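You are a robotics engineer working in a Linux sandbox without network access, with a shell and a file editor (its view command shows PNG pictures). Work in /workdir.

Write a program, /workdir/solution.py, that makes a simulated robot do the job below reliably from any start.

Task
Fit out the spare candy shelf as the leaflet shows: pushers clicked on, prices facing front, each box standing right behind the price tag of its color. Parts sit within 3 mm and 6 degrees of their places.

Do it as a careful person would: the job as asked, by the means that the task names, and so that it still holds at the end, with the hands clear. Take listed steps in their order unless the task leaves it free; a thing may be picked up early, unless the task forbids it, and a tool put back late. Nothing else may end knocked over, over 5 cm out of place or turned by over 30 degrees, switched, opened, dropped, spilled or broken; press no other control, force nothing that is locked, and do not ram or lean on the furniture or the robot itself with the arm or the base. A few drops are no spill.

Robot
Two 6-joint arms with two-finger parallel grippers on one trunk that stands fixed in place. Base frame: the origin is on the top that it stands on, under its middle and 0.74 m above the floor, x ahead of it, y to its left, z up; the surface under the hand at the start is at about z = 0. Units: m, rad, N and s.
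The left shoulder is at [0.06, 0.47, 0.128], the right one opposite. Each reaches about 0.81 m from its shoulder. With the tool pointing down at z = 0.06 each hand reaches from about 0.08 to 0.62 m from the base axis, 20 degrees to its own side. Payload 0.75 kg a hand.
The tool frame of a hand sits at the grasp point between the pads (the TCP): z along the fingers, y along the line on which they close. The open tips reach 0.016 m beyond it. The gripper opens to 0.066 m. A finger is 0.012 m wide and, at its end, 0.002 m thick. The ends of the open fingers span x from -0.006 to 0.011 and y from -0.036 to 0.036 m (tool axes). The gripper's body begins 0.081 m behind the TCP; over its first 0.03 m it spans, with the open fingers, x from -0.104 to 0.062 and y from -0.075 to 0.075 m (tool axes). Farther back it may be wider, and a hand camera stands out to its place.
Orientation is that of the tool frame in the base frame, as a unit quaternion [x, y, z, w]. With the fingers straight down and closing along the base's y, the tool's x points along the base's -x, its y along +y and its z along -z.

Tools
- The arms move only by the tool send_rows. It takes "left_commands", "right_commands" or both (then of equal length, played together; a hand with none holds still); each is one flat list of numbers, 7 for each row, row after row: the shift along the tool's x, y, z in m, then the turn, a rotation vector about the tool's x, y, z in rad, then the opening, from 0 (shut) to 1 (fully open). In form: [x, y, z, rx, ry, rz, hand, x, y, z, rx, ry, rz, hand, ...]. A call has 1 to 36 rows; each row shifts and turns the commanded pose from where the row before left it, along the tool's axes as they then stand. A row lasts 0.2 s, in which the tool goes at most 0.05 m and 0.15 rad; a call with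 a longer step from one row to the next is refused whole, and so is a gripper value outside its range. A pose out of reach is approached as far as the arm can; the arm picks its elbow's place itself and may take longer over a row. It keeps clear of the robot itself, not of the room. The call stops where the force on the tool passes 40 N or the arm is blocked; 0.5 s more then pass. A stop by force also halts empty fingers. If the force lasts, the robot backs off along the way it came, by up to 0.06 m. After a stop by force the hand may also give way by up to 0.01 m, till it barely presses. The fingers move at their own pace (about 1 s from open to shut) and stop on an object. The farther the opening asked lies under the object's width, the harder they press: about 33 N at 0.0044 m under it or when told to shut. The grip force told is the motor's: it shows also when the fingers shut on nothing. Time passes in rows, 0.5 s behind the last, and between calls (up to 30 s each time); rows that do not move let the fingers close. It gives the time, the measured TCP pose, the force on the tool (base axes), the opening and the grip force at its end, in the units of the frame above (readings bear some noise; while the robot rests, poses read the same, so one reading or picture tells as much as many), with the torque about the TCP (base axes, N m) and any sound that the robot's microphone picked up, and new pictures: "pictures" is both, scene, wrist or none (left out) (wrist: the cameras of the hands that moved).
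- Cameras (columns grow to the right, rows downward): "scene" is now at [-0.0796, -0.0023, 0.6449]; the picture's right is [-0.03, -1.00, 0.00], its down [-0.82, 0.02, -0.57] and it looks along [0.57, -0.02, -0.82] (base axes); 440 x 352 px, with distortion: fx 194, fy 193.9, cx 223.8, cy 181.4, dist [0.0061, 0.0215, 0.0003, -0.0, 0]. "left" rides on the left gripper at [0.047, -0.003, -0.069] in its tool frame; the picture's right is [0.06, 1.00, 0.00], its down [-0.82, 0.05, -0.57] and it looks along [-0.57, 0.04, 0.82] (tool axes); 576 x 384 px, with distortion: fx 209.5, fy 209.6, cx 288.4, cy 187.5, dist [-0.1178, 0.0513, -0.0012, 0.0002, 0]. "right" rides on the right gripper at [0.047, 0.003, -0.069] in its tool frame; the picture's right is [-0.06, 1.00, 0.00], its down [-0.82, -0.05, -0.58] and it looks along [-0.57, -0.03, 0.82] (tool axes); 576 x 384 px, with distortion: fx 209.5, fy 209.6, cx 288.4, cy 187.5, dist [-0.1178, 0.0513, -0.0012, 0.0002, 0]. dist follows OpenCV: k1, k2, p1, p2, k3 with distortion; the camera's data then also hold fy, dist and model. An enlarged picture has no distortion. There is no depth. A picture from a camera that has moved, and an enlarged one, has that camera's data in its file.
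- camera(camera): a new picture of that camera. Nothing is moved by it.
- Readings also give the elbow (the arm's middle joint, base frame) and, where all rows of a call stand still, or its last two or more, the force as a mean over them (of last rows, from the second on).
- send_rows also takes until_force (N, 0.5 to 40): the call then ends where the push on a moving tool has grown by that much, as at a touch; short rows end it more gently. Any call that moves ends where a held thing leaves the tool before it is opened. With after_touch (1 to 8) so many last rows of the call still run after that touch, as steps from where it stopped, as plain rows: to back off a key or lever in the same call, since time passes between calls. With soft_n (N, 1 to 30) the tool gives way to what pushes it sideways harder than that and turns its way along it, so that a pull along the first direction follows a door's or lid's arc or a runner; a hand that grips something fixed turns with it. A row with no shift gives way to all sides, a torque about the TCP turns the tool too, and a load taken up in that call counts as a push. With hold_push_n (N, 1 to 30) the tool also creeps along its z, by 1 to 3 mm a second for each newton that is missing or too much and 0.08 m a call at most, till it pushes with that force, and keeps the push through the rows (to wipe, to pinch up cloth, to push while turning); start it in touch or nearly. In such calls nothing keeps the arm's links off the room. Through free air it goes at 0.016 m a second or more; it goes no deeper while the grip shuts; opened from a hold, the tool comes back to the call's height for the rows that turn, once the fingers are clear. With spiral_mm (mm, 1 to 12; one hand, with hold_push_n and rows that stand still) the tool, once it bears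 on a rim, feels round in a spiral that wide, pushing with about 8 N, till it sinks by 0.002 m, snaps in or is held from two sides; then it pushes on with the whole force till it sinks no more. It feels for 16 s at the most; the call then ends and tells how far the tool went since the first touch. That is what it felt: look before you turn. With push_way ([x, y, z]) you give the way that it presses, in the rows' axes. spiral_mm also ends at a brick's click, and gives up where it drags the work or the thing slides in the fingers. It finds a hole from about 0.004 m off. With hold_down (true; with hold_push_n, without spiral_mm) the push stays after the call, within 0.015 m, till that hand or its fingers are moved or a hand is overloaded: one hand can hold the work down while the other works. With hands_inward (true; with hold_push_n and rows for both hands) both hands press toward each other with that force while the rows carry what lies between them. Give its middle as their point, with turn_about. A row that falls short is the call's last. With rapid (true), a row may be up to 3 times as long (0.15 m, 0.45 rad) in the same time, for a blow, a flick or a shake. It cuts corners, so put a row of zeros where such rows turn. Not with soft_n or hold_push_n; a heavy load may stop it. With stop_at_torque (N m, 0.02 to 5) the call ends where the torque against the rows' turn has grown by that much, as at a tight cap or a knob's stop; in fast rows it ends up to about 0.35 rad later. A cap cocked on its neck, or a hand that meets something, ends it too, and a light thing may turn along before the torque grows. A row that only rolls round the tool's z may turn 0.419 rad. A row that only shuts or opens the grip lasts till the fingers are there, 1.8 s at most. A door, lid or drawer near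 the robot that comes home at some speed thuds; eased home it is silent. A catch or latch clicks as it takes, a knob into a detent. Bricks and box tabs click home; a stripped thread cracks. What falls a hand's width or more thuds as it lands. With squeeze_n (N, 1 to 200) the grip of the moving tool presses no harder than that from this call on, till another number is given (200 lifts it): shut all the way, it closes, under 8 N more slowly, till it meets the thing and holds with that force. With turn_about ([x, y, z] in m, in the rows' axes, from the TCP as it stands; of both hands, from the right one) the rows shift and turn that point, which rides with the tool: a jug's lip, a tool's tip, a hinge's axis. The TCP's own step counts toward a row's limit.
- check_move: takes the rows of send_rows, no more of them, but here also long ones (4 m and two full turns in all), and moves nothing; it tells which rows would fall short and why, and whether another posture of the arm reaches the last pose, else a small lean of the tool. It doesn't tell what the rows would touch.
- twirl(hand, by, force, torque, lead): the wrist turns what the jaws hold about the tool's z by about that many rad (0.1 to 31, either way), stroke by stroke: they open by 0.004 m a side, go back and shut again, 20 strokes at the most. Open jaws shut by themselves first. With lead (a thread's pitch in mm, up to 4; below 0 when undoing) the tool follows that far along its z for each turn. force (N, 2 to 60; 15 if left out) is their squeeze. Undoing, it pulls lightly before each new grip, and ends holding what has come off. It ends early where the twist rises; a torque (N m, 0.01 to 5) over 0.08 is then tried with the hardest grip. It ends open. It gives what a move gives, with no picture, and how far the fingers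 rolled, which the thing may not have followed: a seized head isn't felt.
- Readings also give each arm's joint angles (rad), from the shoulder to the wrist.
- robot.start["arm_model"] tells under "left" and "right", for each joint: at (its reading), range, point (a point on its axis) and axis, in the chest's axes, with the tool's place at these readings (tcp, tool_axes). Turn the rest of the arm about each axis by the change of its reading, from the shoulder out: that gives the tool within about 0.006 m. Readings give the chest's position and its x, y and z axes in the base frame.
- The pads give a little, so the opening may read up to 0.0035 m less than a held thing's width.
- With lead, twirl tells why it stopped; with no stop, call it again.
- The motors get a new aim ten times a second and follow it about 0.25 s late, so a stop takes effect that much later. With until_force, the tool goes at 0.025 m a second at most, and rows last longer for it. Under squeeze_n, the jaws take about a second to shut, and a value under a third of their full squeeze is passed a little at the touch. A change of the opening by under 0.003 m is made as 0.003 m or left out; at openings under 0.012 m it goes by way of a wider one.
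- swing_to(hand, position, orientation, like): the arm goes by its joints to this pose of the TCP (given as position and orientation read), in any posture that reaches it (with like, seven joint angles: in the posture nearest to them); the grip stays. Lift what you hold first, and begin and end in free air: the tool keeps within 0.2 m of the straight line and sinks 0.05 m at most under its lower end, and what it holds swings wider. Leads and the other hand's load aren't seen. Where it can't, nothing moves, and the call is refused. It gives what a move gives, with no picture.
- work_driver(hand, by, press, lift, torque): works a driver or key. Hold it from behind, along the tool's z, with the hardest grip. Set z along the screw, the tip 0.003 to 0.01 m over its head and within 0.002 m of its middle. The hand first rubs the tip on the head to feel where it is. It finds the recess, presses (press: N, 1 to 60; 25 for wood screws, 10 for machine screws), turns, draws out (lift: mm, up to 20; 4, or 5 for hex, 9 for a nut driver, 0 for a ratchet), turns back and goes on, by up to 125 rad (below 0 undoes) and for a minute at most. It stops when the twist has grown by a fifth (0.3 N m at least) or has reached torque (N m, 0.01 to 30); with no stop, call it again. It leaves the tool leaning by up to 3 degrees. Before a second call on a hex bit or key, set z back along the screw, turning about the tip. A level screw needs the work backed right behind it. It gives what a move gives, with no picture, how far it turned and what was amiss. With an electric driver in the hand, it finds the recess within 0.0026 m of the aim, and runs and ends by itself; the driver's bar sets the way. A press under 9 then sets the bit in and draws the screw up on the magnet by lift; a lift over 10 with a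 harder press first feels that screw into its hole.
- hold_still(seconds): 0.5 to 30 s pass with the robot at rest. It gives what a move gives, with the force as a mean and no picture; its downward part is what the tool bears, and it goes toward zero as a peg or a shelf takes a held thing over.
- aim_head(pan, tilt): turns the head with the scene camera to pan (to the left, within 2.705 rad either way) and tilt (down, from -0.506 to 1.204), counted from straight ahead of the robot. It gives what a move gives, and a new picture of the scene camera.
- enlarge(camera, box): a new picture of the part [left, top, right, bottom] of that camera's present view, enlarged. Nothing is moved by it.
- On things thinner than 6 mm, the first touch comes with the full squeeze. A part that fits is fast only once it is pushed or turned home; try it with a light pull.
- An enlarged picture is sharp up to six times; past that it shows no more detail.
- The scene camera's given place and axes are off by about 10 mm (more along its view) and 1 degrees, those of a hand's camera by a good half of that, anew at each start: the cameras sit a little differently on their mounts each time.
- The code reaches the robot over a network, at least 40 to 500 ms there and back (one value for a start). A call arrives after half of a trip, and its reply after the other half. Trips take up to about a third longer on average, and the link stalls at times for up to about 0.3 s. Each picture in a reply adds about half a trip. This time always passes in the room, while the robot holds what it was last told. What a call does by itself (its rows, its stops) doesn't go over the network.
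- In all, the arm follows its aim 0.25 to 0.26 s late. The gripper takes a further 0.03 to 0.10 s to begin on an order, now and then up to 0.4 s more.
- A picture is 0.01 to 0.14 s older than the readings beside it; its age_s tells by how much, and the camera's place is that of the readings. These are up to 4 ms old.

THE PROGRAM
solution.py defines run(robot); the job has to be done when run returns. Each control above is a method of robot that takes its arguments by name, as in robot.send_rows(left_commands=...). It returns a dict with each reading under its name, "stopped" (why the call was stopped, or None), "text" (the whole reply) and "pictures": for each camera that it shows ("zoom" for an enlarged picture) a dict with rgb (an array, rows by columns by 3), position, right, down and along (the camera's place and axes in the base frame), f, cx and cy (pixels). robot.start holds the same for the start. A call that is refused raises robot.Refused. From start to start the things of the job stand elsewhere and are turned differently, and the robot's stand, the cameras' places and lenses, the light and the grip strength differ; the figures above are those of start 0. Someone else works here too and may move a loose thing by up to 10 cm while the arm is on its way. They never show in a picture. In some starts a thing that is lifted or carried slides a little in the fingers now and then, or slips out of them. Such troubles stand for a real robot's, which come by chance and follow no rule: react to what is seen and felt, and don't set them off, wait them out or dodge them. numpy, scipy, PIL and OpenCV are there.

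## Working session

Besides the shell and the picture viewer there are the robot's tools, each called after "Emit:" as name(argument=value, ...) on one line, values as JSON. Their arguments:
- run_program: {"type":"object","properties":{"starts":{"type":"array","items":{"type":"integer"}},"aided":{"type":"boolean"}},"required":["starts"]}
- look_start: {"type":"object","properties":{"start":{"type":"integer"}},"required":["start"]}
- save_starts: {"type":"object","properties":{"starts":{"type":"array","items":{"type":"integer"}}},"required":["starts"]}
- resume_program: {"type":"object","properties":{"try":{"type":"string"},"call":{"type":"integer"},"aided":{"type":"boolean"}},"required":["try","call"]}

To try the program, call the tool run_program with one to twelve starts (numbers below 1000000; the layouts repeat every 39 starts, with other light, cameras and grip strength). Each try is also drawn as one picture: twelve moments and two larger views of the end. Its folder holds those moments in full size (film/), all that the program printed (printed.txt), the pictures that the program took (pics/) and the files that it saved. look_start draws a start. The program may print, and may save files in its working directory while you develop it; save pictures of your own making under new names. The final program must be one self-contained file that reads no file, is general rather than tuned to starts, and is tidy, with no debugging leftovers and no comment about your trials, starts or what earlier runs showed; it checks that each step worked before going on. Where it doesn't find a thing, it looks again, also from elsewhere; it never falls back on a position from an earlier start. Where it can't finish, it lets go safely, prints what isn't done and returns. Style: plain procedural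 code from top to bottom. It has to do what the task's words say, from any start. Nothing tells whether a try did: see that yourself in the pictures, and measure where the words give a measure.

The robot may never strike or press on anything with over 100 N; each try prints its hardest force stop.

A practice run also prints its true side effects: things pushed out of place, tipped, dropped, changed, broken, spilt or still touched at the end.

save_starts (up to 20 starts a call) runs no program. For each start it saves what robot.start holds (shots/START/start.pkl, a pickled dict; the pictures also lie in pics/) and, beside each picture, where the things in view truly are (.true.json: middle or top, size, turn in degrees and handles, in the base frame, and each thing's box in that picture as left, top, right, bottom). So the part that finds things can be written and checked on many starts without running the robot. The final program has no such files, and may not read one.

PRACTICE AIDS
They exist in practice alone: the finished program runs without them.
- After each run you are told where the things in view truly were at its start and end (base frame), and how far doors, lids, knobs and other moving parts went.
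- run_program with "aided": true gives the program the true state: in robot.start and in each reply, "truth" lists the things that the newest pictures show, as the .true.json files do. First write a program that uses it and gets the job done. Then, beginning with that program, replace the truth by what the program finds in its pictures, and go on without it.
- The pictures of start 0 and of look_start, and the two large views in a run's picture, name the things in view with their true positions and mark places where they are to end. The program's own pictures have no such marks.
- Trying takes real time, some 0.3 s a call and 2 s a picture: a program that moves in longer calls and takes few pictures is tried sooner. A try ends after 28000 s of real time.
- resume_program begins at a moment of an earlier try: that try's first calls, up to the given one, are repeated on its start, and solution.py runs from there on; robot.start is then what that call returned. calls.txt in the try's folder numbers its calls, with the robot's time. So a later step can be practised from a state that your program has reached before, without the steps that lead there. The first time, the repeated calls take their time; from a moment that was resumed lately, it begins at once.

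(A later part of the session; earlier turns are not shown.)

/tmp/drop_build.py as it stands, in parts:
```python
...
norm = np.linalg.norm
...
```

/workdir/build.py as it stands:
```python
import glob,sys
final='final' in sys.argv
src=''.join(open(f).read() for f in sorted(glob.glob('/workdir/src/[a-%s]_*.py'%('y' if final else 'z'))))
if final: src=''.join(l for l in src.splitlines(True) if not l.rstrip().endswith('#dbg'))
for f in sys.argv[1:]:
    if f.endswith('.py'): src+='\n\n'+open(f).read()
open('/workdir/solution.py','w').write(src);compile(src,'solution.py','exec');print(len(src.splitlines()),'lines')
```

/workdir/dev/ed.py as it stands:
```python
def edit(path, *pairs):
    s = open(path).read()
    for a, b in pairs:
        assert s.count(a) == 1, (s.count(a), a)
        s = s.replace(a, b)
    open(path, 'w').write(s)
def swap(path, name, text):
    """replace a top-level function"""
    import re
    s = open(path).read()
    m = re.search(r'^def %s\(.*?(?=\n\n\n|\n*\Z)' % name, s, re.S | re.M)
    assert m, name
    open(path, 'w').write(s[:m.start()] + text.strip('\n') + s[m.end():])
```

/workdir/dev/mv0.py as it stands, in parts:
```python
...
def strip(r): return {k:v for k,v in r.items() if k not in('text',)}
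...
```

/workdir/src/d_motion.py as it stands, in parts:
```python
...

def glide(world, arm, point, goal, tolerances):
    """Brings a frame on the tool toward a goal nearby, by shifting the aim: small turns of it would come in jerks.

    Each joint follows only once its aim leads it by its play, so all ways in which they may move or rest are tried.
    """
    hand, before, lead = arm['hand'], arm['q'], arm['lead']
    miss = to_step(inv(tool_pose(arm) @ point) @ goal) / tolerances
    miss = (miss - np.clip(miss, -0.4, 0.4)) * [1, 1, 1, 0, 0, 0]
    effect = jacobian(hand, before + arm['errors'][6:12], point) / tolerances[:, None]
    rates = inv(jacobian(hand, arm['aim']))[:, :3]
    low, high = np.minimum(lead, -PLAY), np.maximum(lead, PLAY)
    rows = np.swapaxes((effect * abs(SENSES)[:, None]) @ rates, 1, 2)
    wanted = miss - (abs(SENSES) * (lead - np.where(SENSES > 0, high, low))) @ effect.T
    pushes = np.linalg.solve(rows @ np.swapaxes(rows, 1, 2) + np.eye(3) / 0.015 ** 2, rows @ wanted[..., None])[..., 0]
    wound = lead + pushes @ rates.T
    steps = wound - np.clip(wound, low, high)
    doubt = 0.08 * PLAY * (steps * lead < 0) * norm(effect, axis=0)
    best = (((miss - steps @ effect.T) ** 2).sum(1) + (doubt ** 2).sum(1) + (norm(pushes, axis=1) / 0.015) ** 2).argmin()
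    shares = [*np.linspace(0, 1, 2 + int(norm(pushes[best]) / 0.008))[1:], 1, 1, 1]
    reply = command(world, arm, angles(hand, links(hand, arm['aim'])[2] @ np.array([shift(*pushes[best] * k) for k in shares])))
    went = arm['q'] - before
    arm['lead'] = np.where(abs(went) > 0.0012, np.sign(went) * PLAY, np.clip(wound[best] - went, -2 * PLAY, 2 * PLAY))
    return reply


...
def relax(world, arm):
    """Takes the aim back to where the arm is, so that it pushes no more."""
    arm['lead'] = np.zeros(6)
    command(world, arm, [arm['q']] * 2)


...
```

```bash
cd /workdir && cat src/e_find.py
```

```text
# ---------------------------------------------------------------- looking

CLEAR_RAY = unit(np.array([0, -0.37, 1]))
GROUNDED = spread([15, 15, 1], [0.7, 0.7, 10])
SLIDING = spread([8, 8, 0.02], [0.01, 0.01, 3])
FLIPS = np.array([np.eye(4), turn(2, np.pi), turn(0, np.pi), turn(1, np.pi)])
PLAIN = 0.1


def camera_pose(world, camera):
    return world['scene'] if camera == 'scene' else tool_pose(world['arms'][camera]) @ camera_mount(world['arms'][camera])


def all_balls(world):
    return np.concatenate([robot_balls(arm) for arm in world['arms'].values()])


def enlarged(world, camera, box):
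    picture = world['robot'].enlarge(camera=camera, box=[float(edge) for edge in box])['pictures']['zoom']
    return make_view(picture, camera_pose(world, camera), all_balls(world))


def look(world, camera, points, margin=0.012):
    """An enlarged view of the room round these points."""
    lens = world['robot'].start['pictures'][camera]
    size = np.array(lens['rgb'].shape[1::-1])
    local = apply(inv(camera_pose(world, camera)), points)
    local[:, 2] = np.maximum(local[:, 2], 0.03)
    flat = np.clip(local[:, :2] / local[:, 2:], -1.3, 1.3)
    square = (flat ** 2).sum(1, keepdims=True)
    uv = flat * (1 + lens['dist'][0] * square + lens['dist'][1] * square ** 2) * lens['f'] + [lens['cx'], lens['cy']]
    rim = margin * lens['f'] / np.median(local[:, 2])
    low, high = np.clip(uv.min(0) - rim, 0, size), np.clip(uv.max(0) + rim, 0, size)
    half = size / 2 * np.clip(((high - low) / size).max(), 1 / 6, 0.85)
    middle = np.clip((low + high) / 2, half, size - half)
    return enlarged(world, camera, [*(middle - half), *(middle + half)])


def table_view(world):
    """The whole table from the head, joined from enlarged pictures."""
    lens = world['robot'].start['pictures']['scene']
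    width, height = lens['rgb'].shape[1::-1]
    corner = np.array([0.03 * width, 0.15 * height])
    picture = dict(rgb=np.zeros((int(1.9 * height), int(2.8 * width), 3), np.float32), f=3 * lens['f'],
                   cx=3 * (lens['cx'] - corner[0]), cy=3 * (lens['cy'] - corner[1]))
    view = make_view(picture, world['scene'], all_balls(world))
    for place in itertools.product(range(3), range(2)):
        low = corner + np.array(place) * [width, height] * 0.305
        tile = enlarged(world, 'scene', [*low, *(low + np.array([width, height]) / 3)])
        scale = view['f'] / tile['f']
        cv2.warpAffine(tile['rgb'][3:-3, 3:-3], np.c_[np.eye(2) * scale, view['centre'] - scale * (tile['centre'] - 3)],
                       view['rgb'].shape[1::-1], view['rgb'], cv2.INTER_LINEAR, cv2.BORDER_TRANSPARENT)
    return view


def within_reach(view):
    """The pixels that show the table where the arms can work."""
    height, width = view['rgb'].shape[:2]
    ground = at_height(view, np.mgrid[:width, :height].T.astype(float), 0.03)
    return (ground[..., 0] > 0.02) & (ground[..., 0] < 0.64) & (abs(ground[..., 1]) < 0.56)


def level(T):
    return shift(*T[:2, 3]) @ turn(2, np.arctan2(T[1, 0], T[0, 0]))


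def find_shelf(world, view, tolerances):
    """The shelf's pose as the head sees it, or None."""
    patch = cv2.morphologyEx(((stain(view, 'grey') > 0.5) & within_reach(view)).astype(np.uint8), cv2.MORPH_CLOSE, np.ones((9, 9)))
    depth = cv2.distanceTransform(np.pad(patch, 1), cv2.DIST_L2, 3)[1:-1, 1:-1]
    others = obstacles(world)[len(SHELF['planes']):]
    for uv in peaks(depth, 45, 0, 5):
        poses = shift(*at_height(view, uv, 0.01)[:2]) @ turn(2, np.arange(-60, 61, 3) * DEG)
        guesses = search(SHELF, poses, view, brightness(view, 0), others, 0.06, 0.004, 4)
        fits = [fit(SHELF, T, [view], others, belief(T, T, tolerances), (8, 6, 4, 3, 2, 1.5)) for T in guesses]
        T, share, _ = max(fits, key=lambda result: result[1], default=(None, 0, None))
        if share > 0.4:
            close = look(world, 'scene', apply(T, SHELF['corners']))
            T, share, _ = fit(SHELF, T, [close], others, belief(T, T, tolerances))
            if share > 0.5:
                return T
    return None


def follow_shelf(world):
    """Looks where the shelf stands now. What has been set into it goes along."""
    shelf, others = world['shelf'], obstacles(world)[len(SHELF['planes']):]
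    view = look(world, 'scene', apply(shelf, SHELF['corners']), 0.03)
    fits = [fit(SHELF, shelf, [view], others, belief(shelf, shelf, SLIDING), (2, 1.2, 0.8, 0.6))]
    if fits[0][1] < 0.6:
        guesses = search(SHELF, shelf @ turn(2, np.arange(-12, 13) * DEG), view, brightness(view, 0), others, 0.04, 0.002, 4)
        fits += [fit(SHELF, T, [view], others, belief(T, T, SLIDING), (3, 2, 1.2, 0.8, 0.6)) for T in guesses]
    T, share, _ = max(fits, key=lambda result: result[1])
    note('    shelf %.2f' % share, st(inv(shelf) @ T)[[0, 1, 5]])  #dbg
    if share < 0.4:
        T = find_shelf(world, table_view(world), SLIDING)
    if T is None:
        raise RuntimeError('the shelf is not to be seen')
    world['shelf'] = level(T)
    for part in world['parts']:
        if part['place']:
            part['pose'] = world['shelf'] @ inv(shelf) @ part['pose']


def find_leaflet(world, view):
    others = obstacles(world)
    guesses = []
    for x, y in itertools.product((0.4, 0.5, 0.6), np.arange(-0.4, 0.41, 0.1)):
        poses = shift(x, y) @ turn(2, np.arange(-30, 31, 3) * DEG)
        guesses += search(LEAFLET, poses, view, stain(view, 'white'), others, 0.055, 0.005, 1)
    fits = [fit(LEAFLET, T, [view], others, belief(T, T, spread([30, 30, 1], [0.2, 0.5, 6])), (12, 8, 5, 3, 2))[0] for T in guesses]
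    return max(fits, key=lambda T: likeness(LEAFLET, T, [view], others))


def read_leaflet(world):
    """The colours from left to right in the leaflet's picture of the finished shelf from above, or None."""
    panel = np.array([[(0.58 * z, y, z) for y in np.arange(-0.04, -0.205, -0.001)] for z in np.arange(0.005, 0.08, 0.001)])
    panel = apply(world['leaflet'], panel.reshape(-1, 3))
    view = look(world, 'scene', panel)
    uv = pixels(view, panel).reshape(75, -1, 2)
    amounts = {colour: (sample(stain(view, colour), uv) > 0.6).sum(0) for colour in TINTS}
    if min(amount.sum() for amount in amounts.values()) < 60:
        return None
    return sorted(amounts, key=lambda colour: np.convolve(amounts[colour], np.ones(20), 'same').argmax())


def unexplained(world, part, view):
    """The pixels in reach that show neither the leaflet, nor another part, nor the robot."""
    known = outline_mask(LEAFLET, world['leaflet'], view, 2).astype(np.uint8)
    for other in world['parts']:
        if other is not part and other['pose'] is not None:
            known |= outline_mask(other['model'], other['pose'], view, 2)
    for ball in moved(inv(view['T']), view['balls']):
        if ball[2] > 0.2:
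            cv2.circle(known, project(view, ball[:3]).astype(int).tolist(), int((ball[3] + 0.015) * view['f'] / ball[2]), 1, -1)
    return within_reach(view) & (known == 0)


def changes(part, view):
    """The pixels of the head's view that have changed since it last showed the part; all of them, if it never did."""
    if part['backdrop'] is None:
        return np.ones(view['rgb'].shape[:2], bool)
    change = np.log((blurred(view, 1) + 20) / (part['backdrop'] + np.float32(20)))
    return norm(change - np.median(change[::5, ::5], (0, 1)), axis=2) > 0.17


def has_room(world, part, T):
    """Can the part be at the pose T, without reaching into anything or being one with another part?"""
    model = part['model']
    points = apply(T, model['points'])
    twins = [other['pose'] for other in world['parts'] if other is not part and other['model'] is model and other['pose'] is not None]
    return (min(plane_distance(obstacles(world, part), points).min(), points[:, 2].min() + 0.003) > -0.003
            and all(np.median(plane_distance(placed(model, twin), points)) > 0.004 for twin in twins))


def standing_poses(world, part, view):
    """Where the head's view may show a part standing beside the shelf as it was laid out: pairs of likeness and pose."""
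    model, others = part['model'], obstacles(world, part)
    free = unexplained(world, part, view) & ~outline_mask(SHELF, world['shelf'], view, 2)
    if model is DIVIDER:
        guesses = line_guesses(view, free, [TRAY_FLOOR + 0.058], [0])
    else:
        guesses = blob_guesses(model, model['rests'][:2 if model is PUSHER else 1], view, blobs(model, view, free, 6), others)
    return [(score, T) for score, T in best_poses(model, guesses, [view], others, GROUNDED) if has_room(world, part, T)]


def note_found(part, T):
    if part['kind'] != 'pusher' and T[0, 0] < 0:
        T = T @ turn(2, np.pi)
    part.update(pose=T, unread=part['kind'] == 'tag' or (part['kind'] == 'box' and part['fallen']))


def doubt(world, part):
    """Gives up a part's pose. The head alone isn't trusted again about that spot."""
    world['doubted'].append(middle_of(part['model'], part['pose']))
    part.update(pose=None, backdrop=None)


def read_print(world, part, view):
    """Tells by its print which side of a tag or box is the front and, if it has fallen, which is the top."""
    model, arm = part['model'], holder(world, part)
    middle = shift(*model['middle'])
    for flip in (middle @ FLIPS @ inv(middle))[:4 if part['fallen'] else 2] if part['unread'] else []:
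        busy, purity = print_bands(model, part_pose(world, part) @ flip, view, obstacles(world, part))
        if part['kind'] == 'tag':
            right = busy[1] > PLAIN and (not part['fallen'] or busy[2] > 2.2 * busy[0])
        else:
            right = (purity[0] - purity[2]) * (-1 if model is BOXES['green'] else 1) > 0.1
        if right:
            note('   read', part['name'], busy * 100, purity * 100, np.diag(flip))  #dbg
            part.update(pose=part['pose'] @ flip, unread=False)
            if arm:
                arm['grip'] = arm['grip'] @ flip
            return


def survey(world, view):
    """Follows the loose parts that are still about where they were, and looks for the rest."""
    loose = [part for part in world['parts'] if not part['place']]
    backdrop = blurred(view, 1).astype(np.uint8)
    for part in loose:
        if part['pose'] is not None and changes(part, view)[outline_mask(part['model'], part['pose'], view, 2)].mean() > 0.05:
            found = best_poses(part['model'], [part['pose']], [view], obstacles(world, part), GROUNDED)
            part['pose'] = found[0][1] if found and found[0][0] > 0.46 and not part['fallen'] else None
    for part in sorted(loose, key=lambda part: -part['model']['size']) * 2:
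        for score, T in standing_poses(world, part, view)[:1] if part['pose'] is None and not part['fallen'] else []:
            if score > 0.52 and all(norm(middle_of(part['model'], T) - spot) > 0.012 for spot in world['doubted']):
                note_found(part, T)
    for part in loose:
        if part['pose'] is not None:
            part['backdrop'] = backdrop
            if not part['fallen']:
                read_print(world, part, view)


# ---------------------------------------------------------------- learning where the hands truly are

ERROR_SIZES = np.r_[spread([20, 20, 4], [0.3, 0.3, 1.5]), np.array([0.7, 0.4, 0.4, 2.5, 1.5, 2.5]) * DEG, spread([3, 3, 8], 0.5)]
SIGHTS = [(0, 15, 0, 0.3), (-25, 30, -80, 0.27), (-20, 45, -150, 0.25), (0, 45, -40, 0.32), (25, 25, 60, 0.24),
          (-30, 35, 130, 0.26), (-50, 30, 30, 0.24), (0, 10, 0, 0.22)]


def sighting(world, arm, target, bearing, lean, roll, distance):
    """Joint angles at which the hand's camera sees the target past the fingers, or None. Angles are in degrees."""
    way = target - SHOULDER[arm['hand']]
    mirror = SIDE[arm['hand']] * DEG
    R = turn(2, np.arctan2(way[1], way[0]) + bearing * mirror) @ turn(1, -lean * DEG) @ DOWN @ turn(2, roll * mirror)
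    q = joints_for(arm, shift(*target) @ R @ shift(*-apply(arm['mount'], [CLEAR_RAY * distance])[0]))
    return q if joint_room(q) > 0 and clearance(world, arm, q[None], False)[0] > 0.03 else None


def sight_shelf(world, arm, wide):
    """Where the hand's camera sees the shelf, and the weights of that measure; None if it doesn't."""
    shelf, others = world['shelf'], obstacles(world)[len(SHELF['planes']):]
    view = enlarged(world, arm['hand'], [60, 0, 516, 280] if wide else [110, 0, 466, 200])
    guesses = search(SHELF, shelf @ turn(2, np.arange(-8, 9, 2) * DEG), view, brightness(view, 0), others, 0.06 if wide else 0.03, 0.004, 3)
    shifts = [(-8, 0), (8, 0)] + [(0, LANES[0]), (0, LANES[2])] * wide
    guesses += [T @ shift(x * MM, y * MM) for T in guesses[:1] for x, y in shifts] + [shelf]
    fits = [fit(SHELF, T, [view], others, belief(T, T, spread(20, 5)), (10, 8, 6, 4, 3, 2)) for T in guesses]
    T = max(fits, key=lambda result: result[1] - 2 * norm(result[0][:3, 3] - shelf[:3, 3]))[0]
    T, share, information = fit(SHELF, T, [view], others, belief(T, T, spread(20, 5)), (2, 1.5, 1, 0.6))
    note('   sight %.2f' % share, st(inv(shelf) @ T))  #dbg
    if share < 0.5 or norm(T[:3, 3] - shelf[:3, 3]) > (0.07 if wide else 0.035):
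        return None
    return inv(view['T']) @ T, np.linalg.cholesky(inv(inv(information) + np.diag(spread(0.1, 0.04) ** 2))).T


def sights_misfit(errors, arm, shelf, sights):
    trial = dict(arm, errors=errors)
    return np.concatenate([weight @ to_step(inv(tool_pose(trial, q) @ camera_mount(trial) @ seen) @ shelf)
                           for q, seen, weight in sights] + [errors / ERROR_SIZES])


def calibrate(world, arm, first):
    """Looks at the shelf from several sides and fits the arm's errors to where it shows. True if that worked."""
    follow_shelf(world)
    sights, tried = [], 0
    arm['errors'] = np.r_[world['arms'][OTHER[arm['hand']]]['errors'][:2], np.zeros(16)]
    for sight in SIGHTS[first:] + SIGHTS[:first]:
        q = sighting(world, arm, world['shelf'][:3, 3], *sight)
        if q is not None and tried - len(sights) < 3:
            travel(world, arm, q)
            seen, tried = sight_shelf(world, arm, not sights), tried + 1
            if seen:
                more = sights + [(arm['q'], *seen)]
                result = least_squares(sights_misfit, arm['errors'], x_scale=ERROR_SIZES, method='lm', args=(arm, world['shelf'], more))
                if np.sqrt(np.mean(result.fun ** 2)) < 2.8:
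                    sights, arm['errors'] = more, result.x
    travel(world, arm, PARKED)
    note('calibrated', len(sights), tried, np.sqrt(np.mean(sights_misfit(arm['errors'], arm, world['shelf'], sights) ** 2)), arm['errors'][:3] * 1000, CLOCK[0])  #dbg
    return len(sights) >= max(4, tried - 2)


# ---------------------------------------------------------------- seeking a part that is lost

def look_down(world, spot, radius, views):
    """A view of a spot from the nearer hand that can get over it, far from where these views were taken; None if neither can."""
    for arm in sorted(world['arms'].values(), key=lambda arm: norm(SHOULDER[arm['hand']] - spot)):
        sights = world['chance'].uniform([-80, 0, -120], [60, 45, 120], (30, 3))
        choices = [q for q in (sighting(world, arm, spot, *sight, 0.17 + 0.8 * radius) for sight in sights) if q is not None]
        if choices:
            eyes = (tool_pose(arm, np.array(choices)) @ camera_mount(arm))[:, :3, 3]
            set_grip(world, arm, OPENING)
            travel(world, arm, choices[np.argmax(sum(norm(eyes - view['T'][:3, 3], axis=1) for view in views))])
            return look(world, arm['hand'], spot[None], radius)
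    return None


def lying_poses(world, part, view, head, hints):
    """Poses of a part, however it lies, that a hand's view bears out, the best first."""
    model, others = part['model'], obstacles(world, part)
    if model is DIVIDER:
        new = cv2.dilate(changes(part, head).astype(np.float32), np.ones((13, 13)))
        poses = line_guesses(view, within_reach(view), (0.005, 0.022, 0.042, 0.062), np.arange(-90, 91, 30) * DEG)
        poses = [T for T in poses if sample(new, pixels(head, apply(T, model['points'][::12]))[None]).mean() > 0.6]
        guesses = search(model, poses, view, brightness(view, 2), others, 0.003, 0.003, 40) if poses else []
    else:
        guesses = blob_guesses(model, leaning_poses(model), view, blobs(model, view, unexplained(world, part, view), 2), others)
    poses = []
    for _, T in best_poses(model, hints + guesses, [view], others, spread(25, 20)):
        if has_room(world, part, T) and all(plane_distance(placed(model, pose), apply(T, model['corners'])).max() > 0.002 for pose in poses):
            poses.append(T)
    return poses[:12]


def borne_out(world, part, poses, views, head):
    """The poses, refined, with a score of how well the hands' views and the head's bear them out. A tilted one needs more proof."""
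    model, others, results = part['model'], obstacles(world, part), []
    for _, T in best_poses(model, poses, views + [head], others, spread(8, 8), 0):
        scores = [best_poses(model, [T], [view], others, spread(0.5, 0.2), 0)[0][0] for view in views + [head]]
        tilted = all(rest[2, :3] @ T[2, :3] < np.cos(10 * DEG) for rest in model['rests'])
        if has_room(world, part, T):
            results.append((min(scores[:-1]) + scores[-1] / 2 - 0.13 * tilted, T))
    dbg(world, 'seek', part, ranked(results)[0][1] if results else np.eye(4), views, ' '.join(f'{s:.2f} {st(T)}' for s, T in ranked(results)[:2]))  #dbg
    return ranked(results)


def seek(world, part, head):
    """Looks for a part with the hands' cameras, from two sides: where the head sees something new or like it, then all over."""
    model, free = part['model'], unexplained(world, part, head) & changes(part, head)
    hints = [T for score, T in standing_poses(world, part, head)[:1] if score > 0.36]
    news = peaks(cv2.GaussianBlur(free * 1.0, (0, 0), 30), 70, 0.01, 3) if model is DIVIDER else blobs(model, head, free, 2)
    near = model['size'] / 2 + 0.025
    spots = [middle_of(model, T) for T in hints if not part['fallen']] + [at_height(head, uv, 0.02) for uv in news] + world['doubted'][-1:]
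    for spot, radius in [(spot, near) for spot in spots] + [(spot, 0.14) for spot in apply(world['shelf'], np.outer((0, 0.28, -0.28), Y))]:
        note('SEEK', part['name'], spot * 1000)  #dbg
        views, poses = [], hints
        while len(views) < 2:
            view = look_down(world, spot, radius, views)
            found = borne_out(world, part, poses + lying_poses(world, part, view, head, poses), views + [view], head) if view else []
            if not found or found[0][0] < (0.62 if views else 0.5):
                break
            views, poses = views + [view], [T for _, T in found[:8]]
            spot, radius = middle_of(model, poses[0]), near
        else:
            part.update(fallen=part['fallen'] or poses[0][2, 2] < 0.95, backdrop=blurred(head, 1).astype(np.uint8))
            note_found(part, poses[0])
            for view in views:
                read_print(world, part, view)
            return
```

```bash
cd /workdir && for d in runs/020_* runs/019_*; do grep -n -B6 -A3 -i "force" $d/log.txt | grep -v "lower" | cut -c1-220 | head -40 | sed "s|^|$(basename $d) |"; done | head -90
```

```text
020_start33 267-SEEK red price tag [ 350.  -247.4   11.2]
020_start33 268-   0494_seek red price tag 1.22 [ 332.5 -243.    19.3   10.9  110.    -7.7] 1.22 [ 367.4 -250.     6.   -97.3    9.8  139.9] 970.6
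020_start33 269-   0497_seek red price tag 1.16 [ 367.9 -250.2    5.2   -7.1  -69.7  -10. ] 1.16 [ 367.9 -250.2    5.2  -97.6   10.   139.6] 979.2
020_start33 270-PLAN yellow price tag 16.7 [('right', 375), ('left', 327), ('right', 45)] 979.2
020_start33 271-   0500_take yellow price tag like 0.91 moved [ 0.3  0.1 -0.3  0.1  0.1 -0.2] 988.1
020_start33 272-   0502_take yellow price tag like 0.92 moved [-0.3 -0.   0.   0.1  0.   0.2] 991.0
020_start33 273:  !! call 508 1001.7 stopped in row 3 (right hand): the force on the tool passed its limit at 43 N (the readings are from after the stop); the commanded pose is now the measured one {'stops so far': '1, the hardest a
020_start33 274-  !! call 509 1002.9 None {'stops so far': '1, the hardest at 43 N'}
020_start33 275-  !! call 510 1005.6 None {'stops so far': '1, the hardest at 43 N'}
020_start33 276:TROUBLE the right arm stopped: stopped in row 3 (right hand): the force on the tool passed its limit at 43 N (the readings are from after the stop); the commanded pose is now the measured one [1005.6, 510] 
020_start33 277-  !! call 511 1008.2 None {'stops so far': '1, the hardest at 43 N'}
020_start33 278-  !! call 512 1012.5 None {'stops so far': '1, the hardest at 43 N'}
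020_start33 279-    shelf 0.79 [-0.  0.  0.]
020_start33 --
020_start33 326-  !! call 557 1111.2 None {'stops so far': '1, the hardest at 43 N'}
020_start33 327-  !! call 558 1112.8 None {'stops so far': '1, the hardest at 43 N'}
020_start33 328-  !! call 559 1114.5 None {'stops so far': '1, the hardest at 43 N'}
020_start33 329-  !! call 560 1116.1 None {'stops so far': '1, the hardest at 43 N'}
020_start33 330-  !! call 561 1117.7 None {'stops so far': '1, the hardest at 43 N'}
020_start33 331-  !! call 562 1119.4 None {'stops so far': '1, the hardest at 43 N'}
020_start33 332:  !! call 563 1120.7 stopped in row 3 (right hand): the force on the tool passed its limit at 44 N (the readings are from after the stop); the commanded pose is now the measured one {'stops so far': '2, the hardest a
020_start33 333-  !! call 564 1121.9 None {'stops so far': '2, the hardest at 44 N'}
020_start33 334-  !! call 565 1124.5 None {'stops so far': '2, the hardest at 44 N'}
020_start33 335:TROUBLE the right arm stopped: stopped in row 3 (right hand): the force on the tool passed its limit at 44 N (the readings are from after the stop); the commanded pose is now the measured one [1124.5, 565] 
020_start33 336-  !! call 566 1127.1 None {'stops so far': '2, the hardest at 44 N'}
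020_start33 337-  !! call 567 1131.4 None {'stops so far': '2, the hardest at 44 N'}
020_start33 338-    shelf 0.79 [ 0. -0. -0.]
```

```bash
cd /workdir && sed -n '500,512p' runs/020_start33/calls.txt | cut -c1-260; python3 - <<'E'
import glob,re,numpy as np
F=[]
for f in glob.glob('runs/01[78]_*/log.txt')+glob.glob('runs/020_*/log.txt'):
    for l in open(f):
        if l.strip().startswith('lower'):
            m=re.findall(r'\[([^\]]*)\]',l)
            F.append([float(x) for x in m[1].split()])
F=np.array(F);n=np.linalg.norm(F,axis=1);print(len(n),np.percentile(n,[50,90,99,99.9,100]))
E
```

```text
500 988.4 s enlarge
501 991.0 s send_rows
502 991.3 s enlarge
503 994.0 s send_rows
504 995.6 s send_rows
505 997.2 s send_rows
506 998.8 s send_rows
507 1000.4 s send_rows
508 1001.7 s send_rows
509 1002.9 s send_rows
510 1005.6 s send_rows
511 1008.2 s send_rows
512 1012.5 s send_rows
4813 [ 4.72546294 10.38912636 14.94323925 18.04252304 19.80429246]
```

```bash
cd /workdir && cp -r src src_v5 && python3 - <<'E'
exec(open('dev/ed.py').read())
edit('src/d_motion.py',("""            return
        glide(world, arm, point, goal, tolerances)


def line_up""","""            return
        if norm(glide(world, arm, point, goal, tolerances)[arm['hand'] + '_mean force']) > 24:
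            relax(world, arm)
            raise RuntimeError(f"something is in the way of the {arm['hand']} hand")


def line_up"""))
E
python3 build.py && grep -c "drop" solution.py; tail -5 solution.py | cut -c1-100
```

```text
1921 lines
14
        if p['pose'] is None: note('  MISSING', p['name'])
        else: img = draw(p['model'], part_pose(world, p), view, obstacles(world, p), img)
    Image.fromarray(img).save('%04d_survey.jpg' % CLOCK[1], quality=90)
    if CLOCK[1] < 80 or any(p['pose'] is None for p in world['parts']): pickle.dump(dict(arms={h: {k
                     view=dict(rgb=view['rgb'].astype(np.uint8), f=view['f'], centre=view['centre'],
```

```bash
cd /workdir && grep -n "drop" solution.py | cut -c1-130
```

```text
377:    drop = profile[:, :-2] - profile[:, 2:]
378:    strength = np.maximum(drop @ model['tint'] * edges['sign'][:, None],
379:                          norm(drop, axis=2) * 0.6 * np.where(edges['sign'], model['lax'], 1)[:, None])
481:            drop = -np.einsum('ijk,jk->ij', sample(gradient, uv), edges['normal'][i])
482:            drop = np.where(edges['sign'][i], np.maximum(drop * edges['sign'][i], 0), drop)
483:            score[:] = (drop ** 2 @ edges['weight'][i]) / (edges['weight'][i].sum() + 10)
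1001:    if part['backdrop'] is None:
1003:    change = np.log((blurred(view, 1) + 20) / (part['backdrop'] + np.float32(20)))
1036:    part.update(pose=None, backdrop=None)
1060:    backdrop = blurred(view, 1).astype(np.uint8)
1071:            part['backdrop'] = backdrop
1196:            part.update(fallen=part['fallen'] or poses[0][2, 2] < 0.95, backdrop=blurred(head, 1).astype(np.uint8))
1723:    return dict(name=name, kind=kind, model=model, pose=None, place=None, fallen=False, unread=False, backdrop=None, shunned=
1920:    if CLOCK[1] < 80 or any(p['pose'] is None for p in world['parts']): pickle.dump(dict(arms={h: {k: v for k, v in a.items()
```

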